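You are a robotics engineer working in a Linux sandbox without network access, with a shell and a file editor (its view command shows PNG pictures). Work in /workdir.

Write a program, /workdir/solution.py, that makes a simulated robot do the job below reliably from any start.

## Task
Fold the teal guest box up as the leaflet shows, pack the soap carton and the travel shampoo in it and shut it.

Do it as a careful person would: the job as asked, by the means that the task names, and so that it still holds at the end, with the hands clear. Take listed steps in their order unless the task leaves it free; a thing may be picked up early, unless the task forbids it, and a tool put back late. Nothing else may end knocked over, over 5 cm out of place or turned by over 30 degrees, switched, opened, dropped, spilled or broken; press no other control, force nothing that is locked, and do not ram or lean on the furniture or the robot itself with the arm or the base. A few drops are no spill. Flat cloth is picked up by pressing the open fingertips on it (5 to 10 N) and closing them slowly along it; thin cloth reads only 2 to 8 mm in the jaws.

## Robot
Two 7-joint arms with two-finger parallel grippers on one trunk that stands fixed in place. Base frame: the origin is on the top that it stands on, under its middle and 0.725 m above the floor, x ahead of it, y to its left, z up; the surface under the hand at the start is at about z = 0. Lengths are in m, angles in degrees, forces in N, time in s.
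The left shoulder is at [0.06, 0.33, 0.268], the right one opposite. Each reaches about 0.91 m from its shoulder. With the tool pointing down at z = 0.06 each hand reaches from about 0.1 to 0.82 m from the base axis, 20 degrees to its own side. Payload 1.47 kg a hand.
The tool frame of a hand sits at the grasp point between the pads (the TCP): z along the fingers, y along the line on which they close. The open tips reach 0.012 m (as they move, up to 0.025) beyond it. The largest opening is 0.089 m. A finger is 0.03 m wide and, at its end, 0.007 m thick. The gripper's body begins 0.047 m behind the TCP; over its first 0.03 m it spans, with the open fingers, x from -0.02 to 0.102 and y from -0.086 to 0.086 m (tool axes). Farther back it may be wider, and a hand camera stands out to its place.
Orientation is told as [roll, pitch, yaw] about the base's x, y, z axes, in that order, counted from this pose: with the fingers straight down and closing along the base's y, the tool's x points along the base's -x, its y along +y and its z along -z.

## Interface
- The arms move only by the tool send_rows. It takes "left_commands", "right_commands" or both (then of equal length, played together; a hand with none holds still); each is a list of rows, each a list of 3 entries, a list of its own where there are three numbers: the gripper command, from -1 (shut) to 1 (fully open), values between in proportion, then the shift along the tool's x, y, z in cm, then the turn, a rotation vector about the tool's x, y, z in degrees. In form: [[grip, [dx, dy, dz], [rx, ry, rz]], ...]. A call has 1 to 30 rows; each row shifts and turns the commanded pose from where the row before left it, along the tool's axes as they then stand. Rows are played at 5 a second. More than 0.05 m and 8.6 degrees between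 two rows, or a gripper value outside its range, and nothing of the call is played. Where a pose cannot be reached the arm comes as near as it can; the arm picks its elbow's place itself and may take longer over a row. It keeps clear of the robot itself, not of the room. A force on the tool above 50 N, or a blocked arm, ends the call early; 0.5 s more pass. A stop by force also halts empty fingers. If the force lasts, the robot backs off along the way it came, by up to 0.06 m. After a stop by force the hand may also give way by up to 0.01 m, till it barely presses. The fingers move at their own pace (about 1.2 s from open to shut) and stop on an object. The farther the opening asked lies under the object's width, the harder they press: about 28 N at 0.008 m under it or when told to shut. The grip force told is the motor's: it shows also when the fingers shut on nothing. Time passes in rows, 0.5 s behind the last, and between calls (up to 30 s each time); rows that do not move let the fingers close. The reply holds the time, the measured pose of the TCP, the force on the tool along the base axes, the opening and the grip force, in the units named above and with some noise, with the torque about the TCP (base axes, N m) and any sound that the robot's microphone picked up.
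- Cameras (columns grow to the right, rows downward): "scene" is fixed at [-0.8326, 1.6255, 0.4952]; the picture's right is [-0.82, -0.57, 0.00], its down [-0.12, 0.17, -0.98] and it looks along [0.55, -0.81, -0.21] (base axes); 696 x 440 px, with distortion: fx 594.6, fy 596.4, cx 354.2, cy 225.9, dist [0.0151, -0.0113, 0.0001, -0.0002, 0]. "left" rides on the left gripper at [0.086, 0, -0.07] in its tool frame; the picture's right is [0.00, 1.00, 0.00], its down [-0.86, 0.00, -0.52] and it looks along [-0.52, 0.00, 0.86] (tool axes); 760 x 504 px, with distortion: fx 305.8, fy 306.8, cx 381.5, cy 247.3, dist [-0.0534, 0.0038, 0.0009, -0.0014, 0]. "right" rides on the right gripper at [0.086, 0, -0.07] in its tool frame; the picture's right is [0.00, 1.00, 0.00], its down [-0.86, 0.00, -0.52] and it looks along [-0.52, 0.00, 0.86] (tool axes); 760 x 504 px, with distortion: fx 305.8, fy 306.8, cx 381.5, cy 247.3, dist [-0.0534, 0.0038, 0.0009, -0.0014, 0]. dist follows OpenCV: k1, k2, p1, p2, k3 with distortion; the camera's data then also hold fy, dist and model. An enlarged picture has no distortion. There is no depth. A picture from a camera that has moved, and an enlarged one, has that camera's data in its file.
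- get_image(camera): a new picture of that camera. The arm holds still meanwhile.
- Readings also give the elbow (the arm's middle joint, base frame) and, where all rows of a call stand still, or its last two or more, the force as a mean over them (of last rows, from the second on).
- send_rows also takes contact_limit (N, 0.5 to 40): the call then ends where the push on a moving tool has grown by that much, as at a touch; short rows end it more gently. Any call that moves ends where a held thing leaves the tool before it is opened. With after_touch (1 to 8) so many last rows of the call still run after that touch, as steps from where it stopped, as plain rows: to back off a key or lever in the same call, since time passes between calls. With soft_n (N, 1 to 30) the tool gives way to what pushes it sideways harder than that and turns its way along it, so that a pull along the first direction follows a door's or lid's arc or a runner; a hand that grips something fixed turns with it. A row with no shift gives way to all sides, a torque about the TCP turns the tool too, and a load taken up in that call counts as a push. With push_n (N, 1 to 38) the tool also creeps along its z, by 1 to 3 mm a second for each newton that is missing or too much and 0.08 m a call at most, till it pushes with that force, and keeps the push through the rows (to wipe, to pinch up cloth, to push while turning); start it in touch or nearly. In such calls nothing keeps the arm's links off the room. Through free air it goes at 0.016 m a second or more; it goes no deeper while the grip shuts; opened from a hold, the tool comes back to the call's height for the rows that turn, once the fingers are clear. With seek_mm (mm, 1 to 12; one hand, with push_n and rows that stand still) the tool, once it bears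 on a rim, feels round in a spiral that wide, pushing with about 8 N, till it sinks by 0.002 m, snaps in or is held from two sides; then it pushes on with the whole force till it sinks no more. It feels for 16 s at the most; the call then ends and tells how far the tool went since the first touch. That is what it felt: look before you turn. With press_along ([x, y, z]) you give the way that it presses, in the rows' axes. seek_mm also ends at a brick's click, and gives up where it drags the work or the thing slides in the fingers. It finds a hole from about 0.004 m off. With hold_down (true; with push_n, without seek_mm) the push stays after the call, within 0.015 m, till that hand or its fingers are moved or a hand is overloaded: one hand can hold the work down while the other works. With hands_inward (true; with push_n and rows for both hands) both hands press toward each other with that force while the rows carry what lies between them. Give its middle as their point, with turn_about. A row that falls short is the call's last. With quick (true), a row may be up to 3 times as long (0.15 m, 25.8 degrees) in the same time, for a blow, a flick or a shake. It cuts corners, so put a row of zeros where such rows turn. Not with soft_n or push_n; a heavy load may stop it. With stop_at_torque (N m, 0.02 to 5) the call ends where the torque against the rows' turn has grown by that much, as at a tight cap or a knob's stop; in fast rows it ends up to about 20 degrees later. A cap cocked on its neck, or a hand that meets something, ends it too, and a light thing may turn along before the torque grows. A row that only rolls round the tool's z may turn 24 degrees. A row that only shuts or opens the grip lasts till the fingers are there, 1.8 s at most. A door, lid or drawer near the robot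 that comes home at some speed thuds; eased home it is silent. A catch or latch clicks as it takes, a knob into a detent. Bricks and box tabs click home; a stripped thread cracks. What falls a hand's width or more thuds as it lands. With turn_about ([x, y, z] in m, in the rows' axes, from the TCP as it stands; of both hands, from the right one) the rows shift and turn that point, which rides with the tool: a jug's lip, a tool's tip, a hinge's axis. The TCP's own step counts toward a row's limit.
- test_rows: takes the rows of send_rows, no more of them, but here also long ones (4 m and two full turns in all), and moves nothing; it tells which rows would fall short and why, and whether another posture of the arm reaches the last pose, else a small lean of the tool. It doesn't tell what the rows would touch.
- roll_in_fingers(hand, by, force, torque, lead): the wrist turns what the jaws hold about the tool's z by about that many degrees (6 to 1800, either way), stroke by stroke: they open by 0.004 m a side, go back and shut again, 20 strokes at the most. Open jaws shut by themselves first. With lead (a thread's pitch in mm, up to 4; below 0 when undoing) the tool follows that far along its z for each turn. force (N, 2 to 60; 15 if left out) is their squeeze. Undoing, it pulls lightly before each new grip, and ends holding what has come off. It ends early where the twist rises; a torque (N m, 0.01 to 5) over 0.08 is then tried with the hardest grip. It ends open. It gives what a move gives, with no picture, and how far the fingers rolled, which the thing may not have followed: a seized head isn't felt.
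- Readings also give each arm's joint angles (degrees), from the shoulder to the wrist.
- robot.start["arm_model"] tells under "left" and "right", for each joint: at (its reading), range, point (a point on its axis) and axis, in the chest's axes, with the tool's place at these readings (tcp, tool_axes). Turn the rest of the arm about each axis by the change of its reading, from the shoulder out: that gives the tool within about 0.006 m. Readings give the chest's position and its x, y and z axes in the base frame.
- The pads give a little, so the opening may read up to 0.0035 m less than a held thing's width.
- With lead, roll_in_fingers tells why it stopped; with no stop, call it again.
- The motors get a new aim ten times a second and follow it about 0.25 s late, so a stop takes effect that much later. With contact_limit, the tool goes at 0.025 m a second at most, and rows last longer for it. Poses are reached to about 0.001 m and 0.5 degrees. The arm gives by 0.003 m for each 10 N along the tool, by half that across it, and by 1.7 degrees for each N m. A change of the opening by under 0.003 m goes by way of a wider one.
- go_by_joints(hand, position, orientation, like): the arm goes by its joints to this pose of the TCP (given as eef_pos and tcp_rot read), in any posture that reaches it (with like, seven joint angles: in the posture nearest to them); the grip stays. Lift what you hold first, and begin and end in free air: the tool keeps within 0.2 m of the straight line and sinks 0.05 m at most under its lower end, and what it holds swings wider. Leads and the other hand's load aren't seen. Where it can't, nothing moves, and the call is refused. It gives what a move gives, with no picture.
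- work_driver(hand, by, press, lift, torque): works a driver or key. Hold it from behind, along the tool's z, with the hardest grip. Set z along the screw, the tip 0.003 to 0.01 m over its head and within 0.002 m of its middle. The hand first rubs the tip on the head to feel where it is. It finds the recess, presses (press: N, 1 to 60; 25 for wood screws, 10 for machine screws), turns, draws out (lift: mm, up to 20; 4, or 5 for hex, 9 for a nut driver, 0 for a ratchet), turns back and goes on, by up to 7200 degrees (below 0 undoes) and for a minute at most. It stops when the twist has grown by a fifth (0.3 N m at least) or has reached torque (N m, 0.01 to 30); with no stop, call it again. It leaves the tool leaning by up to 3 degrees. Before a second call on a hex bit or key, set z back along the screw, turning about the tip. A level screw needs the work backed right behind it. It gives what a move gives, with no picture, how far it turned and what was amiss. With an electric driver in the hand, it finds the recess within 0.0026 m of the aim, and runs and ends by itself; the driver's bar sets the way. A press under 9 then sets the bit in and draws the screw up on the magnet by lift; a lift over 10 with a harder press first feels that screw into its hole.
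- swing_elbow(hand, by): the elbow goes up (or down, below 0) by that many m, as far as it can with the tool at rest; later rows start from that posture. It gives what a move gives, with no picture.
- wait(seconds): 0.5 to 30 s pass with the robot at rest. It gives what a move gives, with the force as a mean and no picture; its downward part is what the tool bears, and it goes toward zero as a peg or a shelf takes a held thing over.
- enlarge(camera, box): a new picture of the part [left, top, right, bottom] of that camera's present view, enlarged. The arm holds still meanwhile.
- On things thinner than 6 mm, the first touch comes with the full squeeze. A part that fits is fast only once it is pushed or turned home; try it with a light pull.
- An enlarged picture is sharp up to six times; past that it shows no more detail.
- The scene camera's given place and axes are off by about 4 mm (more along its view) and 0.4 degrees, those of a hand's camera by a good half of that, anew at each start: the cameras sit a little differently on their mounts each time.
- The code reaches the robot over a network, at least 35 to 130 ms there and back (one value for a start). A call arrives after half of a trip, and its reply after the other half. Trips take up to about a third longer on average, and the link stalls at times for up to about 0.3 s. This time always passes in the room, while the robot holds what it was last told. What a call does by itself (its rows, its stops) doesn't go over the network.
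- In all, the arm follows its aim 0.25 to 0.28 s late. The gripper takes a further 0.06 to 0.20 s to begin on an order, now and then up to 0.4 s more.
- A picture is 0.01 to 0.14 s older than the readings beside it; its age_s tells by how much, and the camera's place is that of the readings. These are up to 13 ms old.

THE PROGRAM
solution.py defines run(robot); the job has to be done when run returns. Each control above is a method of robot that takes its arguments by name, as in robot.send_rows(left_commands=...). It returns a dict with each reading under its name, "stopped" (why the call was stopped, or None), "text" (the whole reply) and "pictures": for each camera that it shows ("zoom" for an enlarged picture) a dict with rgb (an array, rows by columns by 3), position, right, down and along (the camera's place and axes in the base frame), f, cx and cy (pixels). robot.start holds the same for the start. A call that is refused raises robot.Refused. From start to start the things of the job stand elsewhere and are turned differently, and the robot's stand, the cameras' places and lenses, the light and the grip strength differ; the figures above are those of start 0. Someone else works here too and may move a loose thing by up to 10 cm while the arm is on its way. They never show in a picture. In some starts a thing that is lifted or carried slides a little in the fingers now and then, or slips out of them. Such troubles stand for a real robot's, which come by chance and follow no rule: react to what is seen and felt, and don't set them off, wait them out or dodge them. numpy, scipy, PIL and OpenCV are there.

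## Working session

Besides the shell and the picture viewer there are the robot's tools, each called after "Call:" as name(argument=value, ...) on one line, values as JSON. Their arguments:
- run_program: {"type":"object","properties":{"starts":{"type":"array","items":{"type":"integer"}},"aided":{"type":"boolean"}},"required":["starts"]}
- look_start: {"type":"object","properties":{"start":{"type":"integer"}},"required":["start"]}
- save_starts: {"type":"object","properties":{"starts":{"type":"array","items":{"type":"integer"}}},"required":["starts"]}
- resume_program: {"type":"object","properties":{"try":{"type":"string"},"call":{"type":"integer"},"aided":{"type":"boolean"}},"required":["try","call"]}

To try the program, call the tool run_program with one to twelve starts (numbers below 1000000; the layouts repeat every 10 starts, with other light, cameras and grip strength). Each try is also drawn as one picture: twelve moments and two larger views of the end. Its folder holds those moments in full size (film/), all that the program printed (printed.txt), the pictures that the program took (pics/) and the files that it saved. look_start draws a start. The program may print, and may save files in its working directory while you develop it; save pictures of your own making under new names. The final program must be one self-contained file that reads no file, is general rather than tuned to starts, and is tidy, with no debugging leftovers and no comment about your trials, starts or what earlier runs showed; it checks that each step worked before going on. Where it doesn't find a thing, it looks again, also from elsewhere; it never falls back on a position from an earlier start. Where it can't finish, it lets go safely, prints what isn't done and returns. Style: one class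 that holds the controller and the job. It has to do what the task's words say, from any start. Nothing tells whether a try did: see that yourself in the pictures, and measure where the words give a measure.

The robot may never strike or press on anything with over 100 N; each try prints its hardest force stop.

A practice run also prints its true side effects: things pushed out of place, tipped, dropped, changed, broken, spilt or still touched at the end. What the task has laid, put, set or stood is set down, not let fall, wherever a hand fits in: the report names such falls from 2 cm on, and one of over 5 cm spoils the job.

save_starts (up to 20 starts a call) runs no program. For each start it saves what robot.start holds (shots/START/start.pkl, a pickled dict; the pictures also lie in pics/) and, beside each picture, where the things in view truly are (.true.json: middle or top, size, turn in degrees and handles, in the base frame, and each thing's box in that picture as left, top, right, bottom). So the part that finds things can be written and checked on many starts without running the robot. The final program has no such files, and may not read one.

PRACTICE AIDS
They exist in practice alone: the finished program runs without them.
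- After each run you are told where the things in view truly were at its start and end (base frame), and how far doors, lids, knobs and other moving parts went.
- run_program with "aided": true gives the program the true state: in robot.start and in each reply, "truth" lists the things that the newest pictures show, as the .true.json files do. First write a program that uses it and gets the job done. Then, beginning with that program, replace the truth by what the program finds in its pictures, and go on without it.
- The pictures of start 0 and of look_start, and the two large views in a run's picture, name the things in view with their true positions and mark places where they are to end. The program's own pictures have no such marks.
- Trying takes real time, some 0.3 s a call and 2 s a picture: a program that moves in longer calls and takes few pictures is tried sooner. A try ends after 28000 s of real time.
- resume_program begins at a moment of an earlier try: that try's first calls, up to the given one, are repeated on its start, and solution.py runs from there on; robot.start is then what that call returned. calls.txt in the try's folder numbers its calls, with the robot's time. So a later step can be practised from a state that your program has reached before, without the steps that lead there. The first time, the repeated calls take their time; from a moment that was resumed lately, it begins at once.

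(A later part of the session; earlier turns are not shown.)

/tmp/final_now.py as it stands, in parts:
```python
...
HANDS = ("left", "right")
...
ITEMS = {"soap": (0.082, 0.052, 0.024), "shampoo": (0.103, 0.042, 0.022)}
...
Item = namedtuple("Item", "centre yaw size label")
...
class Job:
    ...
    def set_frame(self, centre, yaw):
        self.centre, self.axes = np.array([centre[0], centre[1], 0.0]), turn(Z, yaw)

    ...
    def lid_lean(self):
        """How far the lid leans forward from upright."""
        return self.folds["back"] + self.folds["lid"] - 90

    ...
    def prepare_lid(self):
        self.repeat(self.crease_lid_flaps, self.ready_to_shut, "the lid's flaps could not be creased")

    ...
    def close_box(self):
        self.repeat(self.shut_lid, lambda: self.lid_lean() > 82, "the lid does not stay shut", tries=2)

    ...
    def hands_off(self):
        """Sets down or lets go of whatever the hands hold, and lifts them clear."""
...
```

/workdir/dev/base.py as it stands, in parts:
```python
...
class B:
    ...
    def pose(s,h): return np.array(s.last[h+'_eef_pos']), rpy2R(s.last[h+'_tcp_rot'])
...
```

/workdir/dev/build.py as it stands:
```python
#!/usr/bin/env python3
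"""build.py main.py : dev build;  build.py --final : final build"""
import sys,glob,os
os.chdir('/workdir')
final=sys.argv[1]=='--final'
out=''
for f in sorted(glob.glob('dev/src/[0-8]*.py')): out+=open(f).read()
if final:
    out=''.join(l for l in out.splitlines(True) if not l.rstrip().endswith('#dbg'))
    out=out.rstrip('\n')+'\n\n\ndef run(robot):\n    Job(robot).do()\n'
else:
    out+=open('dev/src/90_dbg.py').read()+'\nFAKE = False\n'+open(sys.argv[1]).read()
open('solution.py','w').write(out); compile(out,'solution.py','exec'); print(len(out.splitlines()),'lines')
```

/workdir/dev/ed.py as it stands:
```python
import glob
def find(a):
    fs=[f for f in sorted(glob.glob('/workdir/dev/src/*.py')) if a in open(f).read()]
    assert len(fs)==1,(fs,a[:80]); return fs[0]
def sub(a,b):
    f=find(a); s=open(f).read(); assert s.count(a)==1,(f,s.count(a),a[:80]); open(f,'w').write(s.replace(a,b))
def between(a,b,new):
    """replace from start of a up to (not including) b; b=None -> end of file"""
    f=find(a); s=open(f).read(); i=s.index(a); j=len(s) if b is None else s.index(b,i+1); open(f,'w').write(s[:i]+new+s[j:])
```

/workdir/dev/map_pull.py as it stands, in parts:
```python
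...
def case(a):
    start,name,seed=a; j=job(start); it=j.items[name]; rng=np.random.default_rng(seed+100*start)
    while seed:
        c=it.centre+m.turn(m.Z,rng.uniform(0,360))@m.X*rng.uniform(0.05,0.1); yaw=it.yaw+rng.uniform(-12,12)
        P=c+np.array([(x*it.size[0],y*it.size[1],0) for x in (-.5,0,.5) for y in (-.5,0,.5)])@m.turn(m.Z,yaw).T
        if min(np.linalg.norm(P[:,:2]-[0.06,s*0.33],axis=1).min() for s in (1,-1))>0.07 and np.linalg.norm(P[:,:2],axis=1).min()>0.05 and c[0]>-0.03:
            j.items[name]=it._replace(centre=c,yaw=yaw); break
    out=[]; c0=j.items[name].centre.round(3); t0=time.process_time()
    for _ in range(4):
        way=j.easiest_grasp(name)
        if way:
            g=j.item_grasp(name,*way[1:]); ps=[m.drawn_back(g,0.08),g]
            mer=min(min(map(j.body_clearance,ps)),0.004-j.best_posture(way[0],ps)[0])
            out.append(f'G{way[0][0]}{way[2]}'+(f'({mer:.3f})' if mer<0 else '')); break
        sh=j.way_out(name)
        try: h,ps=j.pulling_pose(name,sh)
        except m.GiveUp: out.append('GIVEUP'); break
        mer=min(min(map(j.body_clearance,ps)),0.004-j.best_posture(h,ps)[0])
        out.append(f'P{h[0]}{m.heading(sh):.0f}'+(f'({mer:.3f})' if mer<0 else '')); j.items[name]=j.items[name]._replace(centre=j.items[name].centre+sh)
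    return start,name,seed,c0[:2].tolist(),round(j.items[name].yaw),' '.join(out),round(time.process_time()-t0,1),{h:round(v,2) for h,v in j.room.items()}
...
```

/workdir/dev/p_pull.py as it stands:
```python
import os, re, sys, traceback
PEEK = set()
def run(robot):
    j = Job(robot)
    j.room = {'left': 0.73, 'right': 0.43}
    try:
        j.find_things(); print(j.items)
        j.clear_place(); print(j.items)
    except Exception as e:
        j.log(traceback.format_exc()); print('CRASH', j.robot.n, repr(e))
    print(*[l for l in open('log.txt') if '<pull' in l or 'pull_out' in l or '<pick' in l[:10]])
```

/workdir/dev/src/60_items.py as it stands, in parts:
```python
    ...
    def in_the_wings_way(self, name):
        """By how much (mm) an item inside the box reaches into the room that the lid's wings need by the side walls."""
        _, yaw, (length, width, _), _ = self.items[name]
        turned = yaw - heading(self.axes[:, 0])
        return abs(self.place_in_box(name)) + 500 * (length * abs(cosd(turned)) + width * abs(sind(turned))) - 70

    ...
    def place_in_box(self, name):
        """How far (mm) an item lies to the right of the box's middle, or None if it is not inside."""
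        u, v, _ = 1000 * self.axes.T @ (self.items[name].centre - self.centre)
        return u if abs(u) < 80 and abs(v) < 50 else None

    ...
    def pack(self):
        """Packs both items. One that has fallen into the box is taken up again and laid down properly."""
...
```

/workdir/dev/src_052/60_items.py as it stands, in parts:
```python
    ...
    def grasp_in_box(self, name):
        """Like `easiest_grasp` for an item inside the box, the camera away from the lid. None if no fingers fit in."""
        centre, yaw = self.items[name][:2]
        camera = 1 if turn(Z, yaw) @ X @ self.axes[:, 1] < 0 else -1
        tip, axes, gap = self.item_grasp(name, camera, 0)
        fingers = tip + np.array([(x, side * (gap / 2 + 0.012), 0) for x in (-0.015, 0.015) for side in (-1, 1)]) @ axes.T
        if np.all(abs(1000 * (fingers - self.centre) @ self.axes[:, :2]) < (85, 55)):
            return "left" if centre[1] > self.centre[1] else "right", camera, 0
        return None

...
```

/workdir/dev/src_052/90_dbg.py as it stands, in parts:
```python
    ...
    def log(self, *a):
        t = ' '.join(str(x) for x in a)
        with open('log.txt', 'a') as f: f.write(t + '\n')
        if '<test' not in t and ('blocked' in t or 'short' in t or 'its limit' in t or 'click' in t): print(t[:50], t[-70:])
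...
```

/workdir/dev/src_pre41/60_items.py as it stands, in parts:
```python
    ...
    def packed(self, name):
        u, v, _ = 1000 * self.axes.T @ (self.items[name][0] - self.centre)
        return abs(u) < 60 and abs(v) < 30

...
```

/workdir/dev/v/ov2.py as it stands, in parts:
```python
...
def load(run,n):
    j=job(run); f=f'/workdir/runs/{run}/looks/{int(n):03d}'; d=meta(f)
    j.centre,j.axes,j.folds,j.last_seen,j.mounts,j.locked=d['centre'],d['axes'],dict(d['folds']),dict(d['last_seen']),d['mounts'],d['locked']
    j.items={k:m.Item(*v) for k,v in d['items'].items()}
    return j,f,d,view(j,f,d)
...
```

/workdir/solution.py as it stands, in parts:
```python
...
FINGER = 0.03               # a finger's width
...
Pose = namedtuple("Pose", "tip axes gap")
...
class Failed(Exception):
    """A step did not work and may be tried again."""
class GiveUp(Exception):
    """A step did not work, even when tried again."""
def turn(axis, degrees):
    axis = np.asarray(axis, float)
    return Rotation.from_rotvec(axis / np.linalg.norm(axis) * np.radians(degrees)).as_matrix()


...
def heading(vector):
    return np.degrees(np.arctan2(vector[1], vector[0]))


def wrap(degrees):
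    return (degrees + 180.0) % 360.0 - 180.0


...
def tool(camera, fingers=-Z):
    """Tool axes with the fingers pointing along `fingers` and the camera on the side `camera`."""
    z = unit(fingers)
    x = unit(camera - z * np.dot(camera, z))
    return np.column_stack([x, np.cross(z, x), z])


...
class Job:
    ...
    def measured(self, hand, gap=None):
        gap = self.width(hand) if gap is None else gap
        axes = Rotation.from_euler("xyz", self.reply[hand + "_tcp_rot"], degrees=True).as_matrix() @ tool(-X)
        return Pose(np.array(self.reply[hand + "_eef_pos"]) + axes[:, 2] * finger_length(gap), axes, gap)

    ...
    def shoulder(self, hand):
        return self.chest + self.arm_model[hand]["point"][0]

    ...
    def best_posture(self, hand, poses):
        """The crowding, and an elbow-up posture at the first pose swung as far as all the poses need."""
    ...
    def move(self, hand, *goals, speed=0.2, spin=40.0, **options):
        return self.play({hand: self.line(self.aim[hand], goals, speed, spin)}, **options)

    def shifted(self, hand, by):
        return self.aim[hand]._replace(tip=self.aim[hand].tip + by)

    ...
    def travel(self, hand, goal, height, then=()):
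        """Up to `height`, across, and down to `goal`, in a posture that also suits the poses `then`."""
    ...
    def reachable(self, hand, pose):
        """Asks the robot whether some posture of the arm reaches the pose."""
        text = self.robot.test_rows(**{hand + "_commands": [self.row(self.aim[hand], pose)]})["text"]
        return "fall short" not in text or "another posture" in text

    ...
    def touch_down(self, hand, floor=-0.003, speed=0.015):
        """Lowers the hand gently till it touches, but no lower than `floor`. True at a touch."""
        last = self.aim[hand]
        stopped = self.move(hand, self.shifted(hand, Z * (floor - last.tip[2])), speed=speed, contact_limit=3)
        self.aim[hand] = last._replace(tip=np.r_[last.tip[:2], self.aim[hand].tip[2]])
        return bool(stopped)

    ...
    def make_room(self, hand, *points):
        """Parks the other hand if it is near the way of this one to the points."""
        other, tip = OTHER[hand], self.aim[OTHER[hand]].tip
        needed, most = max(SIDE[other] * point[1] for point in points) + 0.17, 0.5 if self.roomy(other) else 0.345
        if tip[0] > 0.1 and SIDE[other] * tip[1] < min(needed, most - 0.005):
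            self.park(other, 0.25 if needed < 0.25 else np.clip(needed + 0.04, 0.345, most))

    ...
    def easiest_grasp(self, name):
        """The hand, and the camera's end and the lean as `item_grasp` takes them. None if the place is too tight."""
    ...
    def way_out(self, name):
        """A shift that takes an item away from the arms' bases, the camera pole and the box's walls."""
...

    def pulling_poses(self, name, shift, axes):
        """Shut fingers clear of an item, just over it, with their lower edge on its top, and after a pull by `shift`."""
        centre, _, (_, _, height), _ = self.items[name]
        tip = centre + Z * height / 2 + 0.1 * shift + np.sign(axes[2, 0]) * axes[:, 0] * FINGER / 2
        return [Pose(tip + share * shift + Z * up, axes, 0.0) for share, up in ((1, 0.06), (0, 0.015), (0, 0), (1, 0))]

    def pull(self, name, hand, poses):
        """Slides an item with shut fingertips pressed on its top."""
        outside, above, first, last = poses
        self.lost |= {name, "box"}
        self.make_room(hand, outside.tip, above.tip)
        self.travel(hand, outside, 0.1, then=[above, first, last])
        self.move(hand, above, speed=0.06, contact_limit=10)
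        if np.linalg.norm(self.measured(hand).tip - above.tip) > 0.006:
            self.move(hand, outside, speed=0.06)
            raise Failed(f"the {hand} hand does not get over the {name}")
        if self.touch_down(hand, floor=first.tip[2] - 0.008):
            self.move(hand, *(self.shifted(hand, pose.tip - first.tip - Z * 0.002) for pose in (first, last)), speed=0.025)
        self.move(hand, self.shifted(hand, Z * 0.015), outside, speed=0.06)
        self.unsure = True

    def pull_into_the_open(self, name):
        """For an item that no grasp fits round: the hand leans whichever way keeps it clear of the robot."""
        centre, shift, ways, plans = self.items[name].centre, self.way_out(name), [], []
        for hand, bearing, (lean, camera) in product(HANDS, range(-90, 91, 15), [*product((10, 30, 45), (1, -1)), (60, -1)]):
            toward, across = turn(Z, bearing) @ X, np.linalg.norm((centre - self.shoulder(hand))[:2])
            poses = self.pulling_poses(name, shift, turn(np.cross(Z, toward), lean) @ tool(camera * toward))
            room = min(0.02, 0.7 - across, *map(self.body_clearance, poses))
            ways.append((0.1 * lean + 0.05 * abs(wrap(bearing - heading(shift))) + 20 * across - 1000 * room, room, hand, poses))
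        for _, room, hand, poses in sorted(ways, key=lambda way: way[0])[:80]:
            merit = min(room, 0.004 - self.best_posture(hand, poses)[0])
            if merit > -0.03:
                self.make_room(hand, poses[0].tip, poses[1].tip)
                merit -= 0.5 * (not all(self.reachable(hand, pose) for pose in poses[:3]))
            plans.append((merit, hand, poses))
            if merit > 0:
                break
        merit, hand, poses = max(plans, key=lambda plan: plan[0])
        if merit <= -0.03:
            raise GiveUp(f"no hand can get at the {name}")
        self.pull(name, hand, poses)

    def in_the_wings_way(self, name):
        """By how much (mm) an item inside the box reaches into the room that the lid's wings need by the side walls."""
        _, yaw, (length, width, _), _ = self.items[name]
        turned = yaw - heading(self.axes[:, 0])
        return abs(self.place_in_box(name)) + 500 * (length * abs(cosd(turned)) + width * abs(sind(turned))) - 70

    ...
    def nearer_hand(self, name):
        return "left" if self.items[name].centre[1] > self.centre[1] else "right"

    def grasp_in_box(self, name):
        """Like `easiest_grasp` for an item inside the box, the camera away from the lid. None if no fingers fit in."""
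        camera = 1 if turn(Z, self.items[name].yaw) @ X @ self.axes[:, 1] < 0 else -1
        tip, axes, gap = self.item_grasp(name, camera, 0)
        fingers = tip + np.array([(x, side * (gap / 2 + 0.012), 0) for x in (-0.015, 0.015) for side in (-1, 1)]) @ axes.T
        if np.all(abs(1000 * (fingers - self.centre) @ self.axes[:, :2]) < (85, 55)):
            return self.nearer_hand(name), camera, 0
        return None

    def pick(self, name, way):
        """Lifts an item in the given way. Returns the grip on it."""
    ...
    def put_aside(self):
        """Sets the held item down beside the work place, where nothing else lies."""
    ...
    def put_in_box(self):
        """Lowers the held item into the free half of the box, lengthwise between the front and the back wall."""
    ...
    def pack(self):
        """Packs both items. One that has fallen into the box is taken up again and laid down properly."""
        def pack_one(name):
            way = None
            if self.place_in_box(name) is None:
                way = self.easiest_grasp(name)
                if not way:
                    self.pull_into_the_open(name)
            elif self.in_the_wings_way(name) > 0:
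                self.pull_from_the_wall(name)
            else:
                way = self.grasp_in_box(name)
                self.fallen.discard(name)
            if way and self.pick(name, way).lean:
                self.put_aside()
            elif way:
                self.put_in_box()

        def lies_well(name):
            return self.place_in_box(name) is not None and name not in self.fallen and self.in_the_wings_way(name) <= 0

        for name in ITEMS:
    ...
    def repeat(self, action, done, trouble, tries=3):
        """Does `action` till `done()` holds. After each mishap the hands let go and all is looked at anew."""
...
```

```bash
cd /workdir; python3 - <<'EOF'
import pickle,numpy as np
S={}
for s,n in ((706,381),(710,417)):
    p=pickle.load(open(f'runs/050_start{s}/looks/{n}.pkl','rb'))
    S[s]=dict(centre=p['centre'].tolist(),yaw=float(np.degrees(np.arctan2(p['axes'][1,0],p['axes'][0,0]))),folds={k:float(v) for k,v in p['folds'].items()},mounts={k:v.tolist() for k,v in p['mounts'].items()},
      items={k:(v[0].tolist(),float(v[1]),v[2],v[3]) for k,v in p['items'].items()})
open('dev/p_wall.py','w').write('''import os, re, sys, traceback
PEEK = set()
S = %r
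def run(robot):
    j = Job(robot); s = S[706 if j.aim['left'].tip[1] + j.aim['right'].tip[1] < 9 and abs(min(p.tip[1] for p in j.aim.values() if p.tip[2] > 0.24) - S[706]['centre'][1]) < 0.02 else 710]
    j.set_frame(np.array(s['centre']), s['yaw']); j.folds = dict(s['folds']); j.last_seen = dict(j.folds); j.mounts = {k: np.array(v) for k, v in s['mounts'].items()}
    j.items = {k: Item(np.array(v[0]), *v[1:]) for k, v in s['items'].items()}; j.locked = [1, -1]; j.lost = set(); j.unsure = False
    j.roomy_side = 1 if s['centre'][1] > 0 else -1; j.work_y = 0.025 * j.roomy_side; j.room = {HANDS[j.roomy_side < 0]: 0.73, HANDS[j.roomy_side > 0]: 0.43}
    try:
        print([(round(j.place_in_box(n)), round(j.in_the_wings_way(n))) for n in ITEMS])
        j.pack(); print([(round(j.place_in_box(n)), round(j.in_the_wings_way(n))) for n in ITEMS])
        j.prepare_lid(); j.close_box(); j.hands_off(); print('done', j.lid_lean())
    except Exception as e:
        j.log(traceback.format_exc()); print('CRASH', j.robot.n, repr(e))
    print(*[l[:150] + chr(10) for l in open('log.txt') if '<pull' in l[:50] or ' pull' in l[:20] or '<pick' in l[:10]])
''' % S)
EOF
python3 dev/build.py dev/p_wall.py
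```

```text
2183 lines
```

Call:
resume_program(try="050_start706", call=381, aided=true)

```text
start 706: the program ran to its end; ended at 1022 s after 225 calls; force stops 0; side effects: gb soap was dropped, not set down; gb shampoo was dropped, not set down; soap carton was let fall 8 cm into its place; travel shampoo was let fall 5 cm into its place; picture: runs/055_start706/film.png
truly, at the start (base frame, m): teal guest box middle [0.191, -0.068, 0.001], turned 137.0 degrees; soap carton middle [0.174, 0.212, 0.012], turned 38.0 degrees; teal guest box inside top [0.188, -0.071, 0.002], turned 137.0 degrees; travel shampoo middle [0.064, -0.527, 0.011], turned 125.0 degrees; leaflet middle [0.515, -0.14, 0.133], turned -94.0 degrees; teal guest box left front ear middle [0.333, -0.082, 0.001], turned to -0.0 degrees (shut 90.0, open 0.0); teal guest box front wall middle [0.25, -0.004, 0.001], turned to 0.0 degrees (shut 90.0, open 0.0); teal guest box left outer wall middle [0.279, -0.15, 0.001], turned to -0.0 degrees (shut 90.0, open 0.0); teal guest box left wall top middle [0.302, -0.171, 0.001], turned to 0.0 degrees (shut 90.0, open 0.0); teal guest box left inner wall middle [0.325, -0.192, 0.001], turned to 0.0 degrees (shut 90.0, open 0.0); teal guest box left back ear middle [0.216, -0.209, 0.001], turned to 0.0 degrees (shut 90.0, open 0.0); teal guest box right front ear middle [0.165, 0.072, 0.001], turned to -0.0 degrees (shut 90.0, open 0.0); teal guest box back wall middle [0.131, -0.133, 0.001], turned to -0.0 degrees (shut 90.0, open 0.0); teal guest box right outer wall middle [0.102, 0.013, 0.001], turned to -0.0 degrees (shut 90.0, open 0.0)
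truly, at the end (base frame, m): teal guest box middle [0.362, -0.181, 0.001], turned 87.0 degrees; soap carton middle [0.358, -0.142, 0.014], turned -179.0 degrees; teal guest box inside top [0.358, -0.181, 0.002], turned 87.0 degrees; travel shampoo middle [0.361, -0.215, 0.013], turned -2.0 degrees; teal guest box tuck flap middle [0.203, -0.173, 0.159], turned to -1.3 degrees (shut 90.0, open 0.0); teal guest box lid middle [0.262, -0.176, 0.1], turned to -42.7 degrees (shut 90.0, open 0.0); teal guest box right lid wing middle [0.266, -0.072, 0.102], turned to 0.4 degrees (shut 90.0, open 0.0); teal guest box right wall top middle [0.366, -0.092, 0.059], turned to 88.2 degrees (shut 90.0, open 0.0); teal guest box left lid wing middle [0.255, -0.28, 0.101], turned to 0.2 degrees (shut 90.0, open 0.0); teal guest box back wall middle [0.303, -0.178, 0.03], turned to 88.4 degrees (shut 90.0, open 0.0); teal guest box right back ear middle [0.333, -0.091, 0.029], turned to 89.5 degrees (shut 90.0, open 0.0); teal guest box right inner wall middle [0.366, -0.095, 0.031], turned to 91.8 degrees (shut 90.0, open 0.0); teal guest box right outer wall middle [0.367, -0.09, 0.03], turned to 89.5 degrees (shut 90.0, open 0.0); teal guest box left wall top middle [0.357, -0.27, 0.059], turned to 88.1 degrees (shut 90.0, open 0.0); teal guest box right front ear middle [0.401, -0.094, 0.03], turned to 89.5 degrees (shut 90.0, open 0.0); teal guest box left back ear middle [0.324, -0.268, 0.029], turned to 89.5 degrees (shut 90.0, open 0.0)
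truly, parts that move: teal guest box left front ear turns from 90 (shut) to 0 (open) degrees: -0 at the start, -72.7 to 166.8 on the way, 89.5 at the end; teal guest box front wall turns from 90 (shut) to 0 (open) degrees: 0 at the start, 0 to 163.2 on the way, 85.3 at the end; teal guest box left outer wall turns from 90 (shut) to 0 (open) degrees: -0 at the start, -0.1 to 90.6 on the way, 89.5 at the end; teal guest box left wall top turns from 90 (shut) to 0 (open) degrees: 0 at the start, -3.5 to 97.3 on the way, 88.1 at the end; teal guest box left inner wall turns from 90 (shut) to 0 (open) degrees: 0 at the start, 0 to 105.4 on the way, 91.1 at the end; teal guest box left back ear turns from 90 (shut) to 0 (open) degrees: 0 at the start, 0 to 162.2 on the way, 89.5 at the end; teal guest box right front ear turns from 90 (shut) to 0 (open) degrees: -0 at the start, -70.1 to 170.3 on the way, 89.5 at the end; teal guest box back wall turns from 90 (shut) to 0 (open) degrees: -0 at the start, -0.1 to 89.2 on the way, 88.4 at the end
2.0, 5.4] w=0.0 j=[ 15  32  44 117 -3
 [84 803s] pull<pull_from_the_wall<pack_one l p=[ 0.345 -0.097  0.084] b=[29.  -1.  83.9] e=[ 1.  -0.1 -0.1]/0 F=[0.9, -0.1, -0.6] w=0.0 j=[ 11  25  49
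 [98 825s] travel<pull<pull_from_the_wall l p=[ 0.358 -0.122  0.085] b=[29.4 -0.5 85.4] e=[ 0.6 -0.   1.4]/0 F=[-0.1, 0.0, -0.1] w=0.0 j=[ 14  31  49 1
 [99 828s] pull<pull_from_the_wall<pack_one l p=[ 0.344 -0.096  0.039] b=[54.7 14.5 39. ] e=[-0.2  0.6  0. ]/0 F=[-0.3, -0.1, 1.0] w=0.0 j=[ 11  31  48
 [100 830s] touch_down<pull<pull_from_the_wall l p=[ 0.345 -0.097  0.026] b=[54.1 14.2 25.5] e=[ 0.1 -0.   9.5]/0 F=[0.1, 0.4, 0.8] w=0.0 j=[ 13  32  4
 [101 832s] pull<pull_from_the_wall<pack_one l p=[ 0.357 -0.122  0.026] b=[29.3  1.1 25.7] e=[-1.   0.   2.2]/0 F=[-2.4, 3.3, 7.8] w=0.0 j=[ 17  37  44
 [102 834s] pull<pull_from_the_wall<pack_one l p=[ 0.358 -0.123  0.084] b=[28.5 -0.4 84.1] e=[ 0.4 -0.9  0.1]/0 F=[-0.6, 0.3, 0.4] w=0.0 j=[ 14  30  48
 [117 859s] travel<pull<pull_from_the_wall l p=[ 0.362 -0.137  0.084] b=[27.9  0.  83.9] e=[ 0.6 -0.4 -0.1]/0 F=[0.0, 0.3, 0.7] w=0.3 j=[ 16  34  49 10
 [118 862s] pull<pull_from_the_wall<pack_one l p=[ 0.355 -0.118  0.04 ] b=[46.7  8.6 39.5] e=[0.5 0.2 0.5]/0 F=[-1.6, -0.7, 0.3] w=0.3 j=[ 15  35  46 1
 [119 864s] touch_down<pull<pull_from_the_wall l p=[ 0.355 -0.118  0.026] b=[46.6  8.2 25.5] e=[0.9 0.1 9.5]/0 F=[-0.4, 0.8, 1.4] w=0.3 j=[ 15  37  46 
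 [120 866s] pull<pull_from_the_wall<pack_one l p=[ 0.361 -0.138  0.026] b=[27.5  1.7 25.6] e=[-1.1 -0.8  2.1]/0 F=[-1.3, 2.7, 5.4] w=0.3 j=[ 18  40  45
 [121 867s] pull<pull_from_the_wall<pack_one l p=[ 0.362 -0.136  0.084] b=[29.6  0.4 83.9] e=[ 0.4  1.2 -0.1]/0 F=[0.4, 0.1, 0.3] w=0.3 j=[ 16  33  48 
 [134 892s] travel<pull<pull_from_the_wall l p=[ 0.362 -0.146  0.086] b=[28.6  0.9 85.9] e=[ 0.1 -0.2  1.9]/0 F=[-1.3, -0.3, 0.2] w=0.0 j=[ 16  36  50 
 [135 895s] pull<pull_from_the_wall<pack_one l p=[ 0.357 -0.133  0.041] b=[41.3  6.5 40.5] e=[-0.3 -0.7  1.5]/0 F=[-0.4, -0.2, -0.2] w=0.0 j=[ 16  37  
 [136 897s] touch_down<pull<pull_from_the_wall l p=[ 0.357 -0.133  0.026] b=[41.8  6.2 25.6] e=[-0.  -0.2  9.6]/0 F=[-0.2, 0.6, 0.2] w=0.0 j=[ 17  39  
 [137 899s] pull<pull_from_the_wall<pack_one l p=[ 0.361 -0.146  0.026] b=[28.8  1.8 25.5] e=[-0.8  0.1  1.9]/0 F=[-1.4, 2.4, 5.6] w=0.0 j=[ 20  41  44
 [138 900s] pull<pull_from_the_wall<pack_one l p=[ 0.364 -0.147  0.084] b=[27.6 -1.4 83.7] e=[ 2.3 -1.3 -0.3]/0 F=[0.6, -0.2, -0.4] w=0.0 j=[ 18  35  4
    <pick shampoo right 1 0
```

```bash
cd /workdir; python3 dev/build.py --final
```

```text
2054 lines
```

```bash
cd /workdir/dev; python3 - <<'EOF'
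from ed import *
between('    def in_the_wings_way(self, name):','    def grasp_in_box','')
sub('''            return self.nearer_hand(name), camera, 0
''','''            return "left" if centre[1] > self.centre[1] else "right", camera, 0
''')
sub('''        camera = 1 if turn(Z, self.items[name].yaw) @ X @ self.axes[:, 1] < 0 else -1''','''        centre, yaw = self.items[name][:2]
        camera = 1 if turn(Z, yaw) @ X @ self.axes[:, 1] < 0 else -1''')
between('''        def pack_one(name):''',None,'''        def pack_one(name):
            if self.place_in_box(name) is None:
                way = self.easiest_grasp(name)
                if not way:
                    self.pull_into_the_open(name)
            else:
                way = self.grasp_in_box(name)
                self.fallen.discard(name)
            if way and self.pick(name, way).lean:
                self.put_aside()
            elif way:
                self.put_in_box()

        for name in ITEMS:
            self.repeat(lambda: pack_one(name), lambda: self.place_in_box(name) is not None and name not in self.fallen,
                        f"the {name} could not be packed", tries=9)
            self.packed[name] = self.place_in_box(name)

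''')
between('    def pulling_poses(self, name, shift, axes):','    def grasp_in_box','''    def pulling_poses(self, name, shift, axes):
        """Shut fingers clear of an item, just over it, with their lower edge on its top, and after a pull by `shift`."""
        centre, _, (_, _, height), _ = self.items[name]
        tip = centre + Z * height / 2 + 0.1 * shift + np.sign(axes[2, 0]) * axes[:, 0] * FINGER / 2
        return [Pose(tip + share * shift + Z * up, axes, 0.0) for share, up in ((1, 0.06), (0, 0.015), (0, 0), (1, 0))]

    def easiest_pull(self, name):
        """The hand and its `pulling_poses`; it leans whichever way keeps it clear of the robot."""
        centre, shift, ways, plans = self.items[name].centre, self.way_out(name), [], []
        for hand, bearing, (lean, camera) in product(HANDS, range(-90, 91, 15), [*product((10, 30, 45), (1, -1)), (60, -1)]):
            toward, across = turn(Z, bearing) @ X, np.linalg.norm((centre - self.shoulder(hand))[:2])
            poses = self.pulling_poses(name, shift, turn(np.cross(Z, toward), lean) @ tool(camera * toward))
            room = min(0.02, 0.7 - across, *map(self.body_clearance, poses))
            effort = 0.1 * lean + 0.05 * abs(wrap(bearing - heading(shift))) + 20 * across - 1000 * room
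            ways.append((effort, room, hand, poses))
        for _, room, hand, poses in sorted(ways, key=lambda way: way[0])[:80]:
            merit = min(room, 0.004 - self.best_posture(hand, poses)[0])
            if merit > -0.03:
                self.make_room(hand, poses[0].tip, poses[1].tip)
                merit -= 0.5 * (not all(self.reachable(hand, pose) for pose in poses[:3]))
            plans.append((merit, hand, poses))
            if merit > 0:
                break
        merit, hand, poses = max(plans, key=lambda plan: plan[0])
        self.log(f'   <pull {name} {hand} {shift.round(3)} merit {merit:.3f} of {len(plans)}')  #dbg
        if merit <= -0.03:
            raise GiveUp(f"no hand can get at the {name}")
        return hand, poses

    def pull_into_the_open(self, name):
        """Slides an item that no grasp fits round, with shut fingertips pressed on its top. Then all is looked at anew."""
        hand, (outside, above, first, last) = self.easiest_pull(name)
        self.lost |= {name, "box"}
        self.make_room(hand, outside.tip, above.tip)
        self.travel(hand, outside, 0.1, then=[above, first, last])
        self.move(hand, above, speed=0.06, contact_limit=10)
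        if np.linalg.norm(self.measured(hand).tip - above.tip) > 0.006:
            self.move(hand, outside, speed=0.06)
            raise Failed(f"the {hand} hand does not get over the {name}")
        if self.touch_down(hand, floor=first.tip[2] - 0.008):
            self.move(hand, *(self.shifted(hand, pose.tip - first.tip - Z * 0.002) for pose in (first, last)), speed=0.025)
        self.move(hand, self.shifted(hand, Z * 0.015), outside, speed=0.06)
        self.unsure = True

''')
EOF
cd /workdir; python3 dev/build.py --final; diff dev/sol_final_052.txt solution.py | grep -c '^[<>]'; diff dev/sol_final_052.txt solution.py | grep '^<'; grep -n "dbg\|self.log" solution.py; sed -i 's/        sh=j.way_out(name)/        sh=j.way_out(name)/; s/h,ps=j.pulling_pose(name,sh)/h,ps=j.easiest_pull(name)/' dev/map_pull.py; OMP_NUM_THREADS=1 timeout 200 python3 dev/map_pull.py 12 | cut -c1-400; awk 'length>130' solution.py | wc -l; cp solution.py dev/sol_final_056.txt
```

```text
2037 lines
72
<         """The hand, and the camera's end and the lean as `item_grasp` takes them."""
<         return max(plans)[1:]
<             self.pick(name, self.easiest_grasp(name))
<             self.put_aside()
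natural: ['0so:Gl0', '0sh:Gr0', '1so:Gl0', '1sh:Gl0', '2so:Gr-15', '2sh:Gl30', '3so:Gr0', '3sh:Gr0', '4so:Gl-15', '4sh:Gr-52', '5so:Gr0', '5sh:Gl-30', '6so:Gl30', '6sh:Gr-15', '7so:Gr30', '7sh:Gl-15', '8so:Gl15', '8sh:Gr30', '9so:Gl0', '9sh:Gl0']
12 of 240 pulls 2
2 sh [0.075, 0.437] -4 Gl62(-0.002) 0.3
3 so [0.101, 0.086] 112 Gr15(-0.001) 0.3
3 so [0.011, 0.207] 93 Gr-15(-0.003) 0.1
3 so [0.04, 0.109] 104 Gr0(-0.003) 0.1
5 sh [0.044, 0.141] 88 Gr0(-0.000) 0.1
6 so [0.125, 0.199] 42 Gl62(-0.005) 0.3
6 so [0.084, 0.204] 32 Pl-30 Gl15 0.3
7 so [0.11, -0.223] 111 Gl15(-0.002) 0.1
7 so [0.167, -0.321] 101 Gr-62(-0.006) 0.2
7 so [0.14, -0.259] 111 Pr30 Gr0 0.2
9 so [0.005, -0.163] -85 Gl0(-0.004) 0.1
9 so [-0.026, -0.095] -86 Gl15(-0.002) 0.1
0
```

```bash
cd /workdir; for d in runs/04[89]_start* runs/050_start*; do awk -v d=${d#runs/} '/<way/{ if(!n++ || $NF>best) best=$NF } /<pick /{ if(n && best<=0) printf "%s %s %s; ", d, $2, best; n=0 }' $d/log.txt; done; echo; cmp solution.py dev/sol_final_056.txt && echo final
```

```text
048_start506 soap 0.0; 050_start706 soap 0.0; 
final
```

Call:
run_program(starts=[2074,3014,3020,3031,3042,3053,3064,3075,3086,3097,3108,3119], aided=false)

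```text
start 2074: the program ran to its end; ended at 712 s after 396 calls; force stops 0; side effects: none; picture: runs/056_start2074/film.png
truly, at the start (base frame, m): teal guest box middle [0.18, 0.03, 0.001], turned 27.0 degrees; soap carton middle [0.208, 0.438, 0.012], turned -126.0 degrees; teal guest box inside top [0.178, 0.033, 0.002], turned 27.0 degrees; teal guest box right front ear middle [0.32, 0.004, 0.001], turned to -0.0 degrees (shut 90.0, open 0.0); teal guest box right inner wall middle [0.342, 0.111, 0.001], turned to 0.0 degrees (shut 90.0, open 0.0); teal guest box right wall top middle [0.315, 0.098, 0.001], turned to 0.0 degrees (shut 90.0, open 0.0); teal guest box right outer wall middle [0.287, 0.084, 0.001], turned to -0.0 degrees (shut 90.0, open 0.0); leaflet middle [0.454, 0.299, 0.133], turned -80.0 degrees; teal guest box front wall middle [0.219, -0.048, 0.001], turned to 0.0 degrees (shut 90.0, open 0.0); teal guest box right back ear middle [0.243, 0.158, 0.001], turned to 0.0 degrees (shut 90.0, open 0.0)
truly, at the end (base frame, m): teal guest box middle [0.27, 0.117, 0.001], turned 177.0 degrees; teal guest box lid middle [0.27, 0.112, 0.057], turned to 95.8 degrees (shut 90.0, open 0.0); teal guest box back wall middle [0.266, 0.057, 0.03], turned to 86.3 degrees (shut 90.0, open 0.0); teal guest box left wall top middle [0.359, 0.112, 0.059], turned to 88.1 degrees (shut 90.0, open 0.0); leaflet middle [0.454, 0.299, 0.133], turned -80.0 degrees; teal guest box front wall middle [0.274, 0.177, 0.03], turned to 87.6 degrees (shut 90.0, open 0.0); teal guest box left back ear middle [0.356, 0.077, 0.03], turned to 89.5 degrees (shut 90.0, open 0.0); teal guest box tuck flap middle [0.273, 0.171, 0.029], turned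 to 83.3 degrees (shut 90.0, open 0.0); teal guest box left lid wing middle [0.352, 0.108, 0.035], turned to 90.8 degrees (shut 90.0, open 0.0); teal guest box left inner wall middle [0.356, 0.112, 0.031], turned to 91.2 degrees (shut 90.0, open 0.0); teal guest box left outer wall middle [0.361, 0.112, 0.03], turned to 89.5 degrees (shut 90.0, open 0.0); teal guest box right wall top middle [0.181, 0.122, 0.059], turned to 87.4 degrees (shut 90.0, open 0.0); teal guest box right lid wing middle [0.188, 0.118, 0.035], turned to 91.2 degrees (shut 90.0, open 0.0); teal guest box right inner wall middle [0.184, 0.122, 0.031], turned to 91.9 degrees (shut 90.0, open 0.0); teal guest box right outer wall middle [0.179, 0.122, 0.03], turned to 89.5 degrees (shut 90.0, open 0.0)
truly, parts that move: teal guest box right front ear turns from 90 (shut) to 0 (open) degrees: -0 at the start, -13.5 to 172 on the way, 89.5 at the end; teal guest box right inner wall turns from 90 (shut) to 0 (open) degrees: 0 at the start, -0.2 to 117.1 on the way, 91.9 at the end; teal guest box right wall top turns from 90 (shut) to 0 (open) degrees: 0 at the start, -3.6 to 99.6 on the way, 87.4 at the end; teal guest box right outer wall turns from 90 (shut) to 0 (open) degrees: -0 at the start, -0.1 to 91.7 on the way, 89.5 at the end; teal guest box front wall turns from 90 (shut) to 0 (open) degrees: 0 at the start, 0 to 155.9 on the way, 87.6 at the end; teal guest box right back ear turns from 90 (shut) to 0 (open) degrees: 0 at the start, 0 to 163.2 on the way, 89.5 at the end; teal guest box left front ear turns from 90 (shut) to 0 (open) degrees: -0 at the start, -26.5 to 167.7 on the way, 89.5 at the end; teal guest box left outer wall turns from 90 (shut) to 0 (open) degrees: -0 at the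 start, -0.1 to 91.3 on the way, 89.5 at the end
The box is folded, packed and shut.

start 3014: the program ran to its end; ended at 706 s after 404 calls; force stops 0; side effects: none; picture: runs/056_start3014/film.png
truly, at the start (base frame, m): teal guest box middle [0.18, 0.03, 0.001], turned 27.0 degrees; soap carton middle [0.208, 0.438, 0.012], turned -126.0 degrees; teal guest box inside top [0.178, 0.033, 0.002], turned 27.0 degrees; travel shampoo middle [0.084, -0.207, 0.011], turned 169.0 degrees; teal guest box right inner wall middle [0.342, 0.111, 0.001], turned to 0.0 degrees (shut 90.0, open 0.0); leaflet middle [0.454, 0.299, 0.133], turned -80.0 degrees; teal guest box right front ear middle [0.32, 0.004, 0.001], turned to -0.0 degrees (shut 90.0, open 0.0); teal guest box right wall top middle [0.315, 0.098, 0.001], turned to 0.0 degrees (shut 90.0, open 0.0); teal guest box right outer wall middle [0.287, 0.084, 0.001], turned to -0.0 degrees (shut 90.0, open 0.0); teal guest box right back ear middle [0.243, 0.158, 0.001], turned to 0.0 degrees (shut 90.0, open 0.0); teal guest box front wall middle [0.219, -0.048, 0.001], turned to 0.0 degrees (shut 90.0, open 0.0)
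truly, at the end (base frame, m): teal guest box middle [0.271, 0.118, 0.001], turned 175.0 degrees; teal guest box lid middle [0.271, 0.115, 0.057], turned to 93.1 degrees (shut 90.0, open 0.0); teal guest box back wall middle [0.266, 0.059, 0.03], turned to 89.0 degrees (shut 90.0, open 0.0); teal guest box left wall top middle [0.359, 0.11, 0.059], turned to 87.9 degrees (shut 90.0, open 0.0); leaflet middle [0.454, 0.299, 0.133], turned -80.0 degrees; teal guest box front wall middle [0.275, 0.177, 0.03], turned to 87.6 degrees (shut 90.0, open 0.0); teal guest box tuck flap middle [0.275, 0.173, 0.029], turned to 86.3 degrees (shut 90.0, open 0.0); teal guest box left back ear middle [0.356, 0.077, 0.029], turned to 89.5 degrees (shut 90.0, open 0.0); teal guest box left lid wing middle [0.353, 0.11, 0.035], turned to 90.1 degrees (shut 90.0, open 0.0); teal guest box left inner wall middle [0.356, 0.111, 0.031], turned to 91.3 degrees (shut 90.0, open 0.0); teal guest box right wall top middle [0.182, 0.125, 0.059], turned to 87.1 degrees (shut 90.0, open 0.0); teal guest box left outer wall middle [0.361, 0.11, 0.03], turned to 89.5 degrees (shut 90.0, open 0.0); teal guest box right lid wing middle [0.189, 0.123, 0.035], turned to 90.8 degrees (shut 90.0, open 0.0); teal guest box right inner wall middle [0.185, 0.124, 0.031], turned to 92.1 degrees (shut 90.0, open 0.0); teal guest box right outer wall middle [0.18, 0.125, 0.03], turned to 89.5 degrees (shut 90.0, open 0.0)
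truly, parts that move: teal guest box right inner wall turns from 90 (shut) to 0 (open) degrees: 0 at the start, 0 to 118.6 on the way, 92.1 at the end; teal guest box right front ear turns from 90 (shut) to 0 (open) degrees: -0 at the start, -10.6 to 170.3 on the way, 89.5 at the end; teal guest box right wall top turns from 90 (shut) to 0 (open) degrees: 0 at the start, -3.5 to 92.3 on the way, 87.1 at the end; teal guest box right outer wall turns from 90 (shut) to 0 (open) degrees: -0 at the start, -0.1 to 90.5 on the way, 89.5 at the end; teal guest box right back ear turns from 90 (shut) to 0 (open) degrees: 0 at the start, 0 to 161.9 on the way, 89.5 at the end; teal guest box front wall turns from 90 (shut) to 0 (open) degrees: 0 at the start, 0 to 154.5 on the way, 87.6 at the end; teal guest box left front ear turns from 90 (shut) to 0 (open) degrees: -0 at the start, -23.8 to 168.6 on the way, 89.5 at the end; teal guest box left outer wall turns from 90 (shut) to 0 (open) degrees: -0 at the start, -0.1 to 91.2 on the way, 89.5 at the end
Looking again: the box does not look as it should.
The box is folded, packed and shut.

start 3020: the program ran to its end; ended at 792 s after 442 calls; force stops 0; side effects: none; picture: runs/056_start3020/film.png
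truly, at the start (base frame, m): teal guest box middle [0.079, 0.174, 0.001], turned -95.0 degrees; soap carton middle [0.087, 0.579, 0.012], turned -83.0 degrees; teal guest box inside top [0.083, 0.173, 0.002], turned -95.0 degrees; travel shampoo middle [0.196, -0.111, 0.011], turned 179.0 degrees; teal guest box tuck flap middle [0.335, 0.153, 0.001], turned to -0.0 degrees (shut 90.0, open 0.0); leaflet middle [0.484, 0.3, 0.133], turned -74.0 degrees; teal guest box right lid wing middle [0.246, 0.056, 0.001], turned to 0.0 degrees (shut 90.0, open 0.0); teal guest box lid middle [0.252, 0.16, 0.001], turned to -0.0 degrees (shut 90.0, open 0.0); teal guest box left lid wing middle [0.262, 0.264, 0.001], turned to 0.0 degrees (shut 90.0, open 0.0); teal guest box right back ear middle [0.155, 0.053, 0.001], turned to 0.0 degrees (shut 90.0, open 0.0); teal guest box back wall middle [0.166, 0.167, 0.001], turned to -0.0 degrees (shut 90.0, open 0.0)
truly, at the end (base frame, m): teal guest box middle [0.273, 0.117, 0.001], turned 177.0 degrees; teal guest box lid middle [0.273, 0.114, 0.057], turned to 94.3 degrees (shut 90.0, open 0.0); teal guest box back wall middle [0.27, 0.057, 0.03], turned to 87.8 degrees (shut 90.0, open 0.0); teal guest box left wall top middle [0.362, 0.112, 0.059], turned to 88.2 degrees (shut 90.0, open 0.0); teal guest box front wall middle [0.276, 0.177, 0.03], turned to 87.6 degrees (shut 90.0, open 0.0); teal guest box tuck flap middle [0.276, 0.172, 0.029], turned to 84.9 degrees (shut 90.0, open 0.0); teal guest box left back ear middle [0.359, 0.078, 0.029], turned to 89.5 degrees (shut 90.0, open 0.0); teal guest box left lid wing middle [0.355, 0.11, 0.035], turned to 90.4 degrees (shut 90.0, open 0.0); teal guest box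 right wall top middle [0.184, 0.122, 0.059], turned to 89.4 degrees (shut 90.0, open 0.0); teal guest box left inner wall middle [0.359, 0.112, 0.031], turned to 91.1 degrees (shut 90.0, open 0.0); teal guest box left outer wall middle [0.364, 0.112, 0.03], turned to 89.5 degrees (shut 90.0, open 0.0); leaflet middle [0.484, 0.3, 0.133], turned -74.0 degrees; teal guest box right lid wing middle [0.191, 0.12, 0.035], turned to 91.0 degrees (shut 90.0, open 0.0); teal guest box right inner wall middle [0.187, 0.122, 0.031], turned to 89.9 degrees (shut 90.0, open 0.0); teal guest box right outer wall middle [0.182, 0.122, 0.03], turned to 89.5 degrees (shut 90.0, open 0.0)
truly, parts that move: teal guest box tuck flap turns from 90 (shut) to 0 (open) degrees: -0 at the start, -1.4 to 106 on the way, 84.9 at the end; teal guest box right lid wing turns from 90 (shut) to 0 (open) degrees: 0 at the start, 0 to 172 on the way, 91 at the end; teal guest box lid turns from 90 (shut) to 0 (open) degrees: -0 at the start, -49 to 94.3 on the way, 94.3 at the end; teal guest box left lid wing turns from 90 (shut) to 0 (open) degrees: 0 at the start, 0 to 172 on the way, 90.4 at the end; teal guest box right back ear turns from 90 (shut) to 0 (open) degrees: 0 at the start, 0 to 157.6 on the way, 89.5 at the end; teal guest box back wall turns from 90 (shut) to 0 (open) degrees: -0 at the start, -0.2 to 89.1 on the way, 87.8 at the end; teal guest box right inner wall turns from 90 (shut) to 0 (open) degrees: 0 at the start, 0 to 105.5 on the way, 89.9 at the end; teal guest box right wall top turns from 90 (shut) to 0 (open) degrees: 0 at the start, -3.6 to 97.6 on the way, 89.4 at the end
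The box is folded, packed and shut.

start 3031: the program ran to its end; ended at 687 s after 378 calls; force stops 0; side effects: none; picture: runs/056_start3031/film.png
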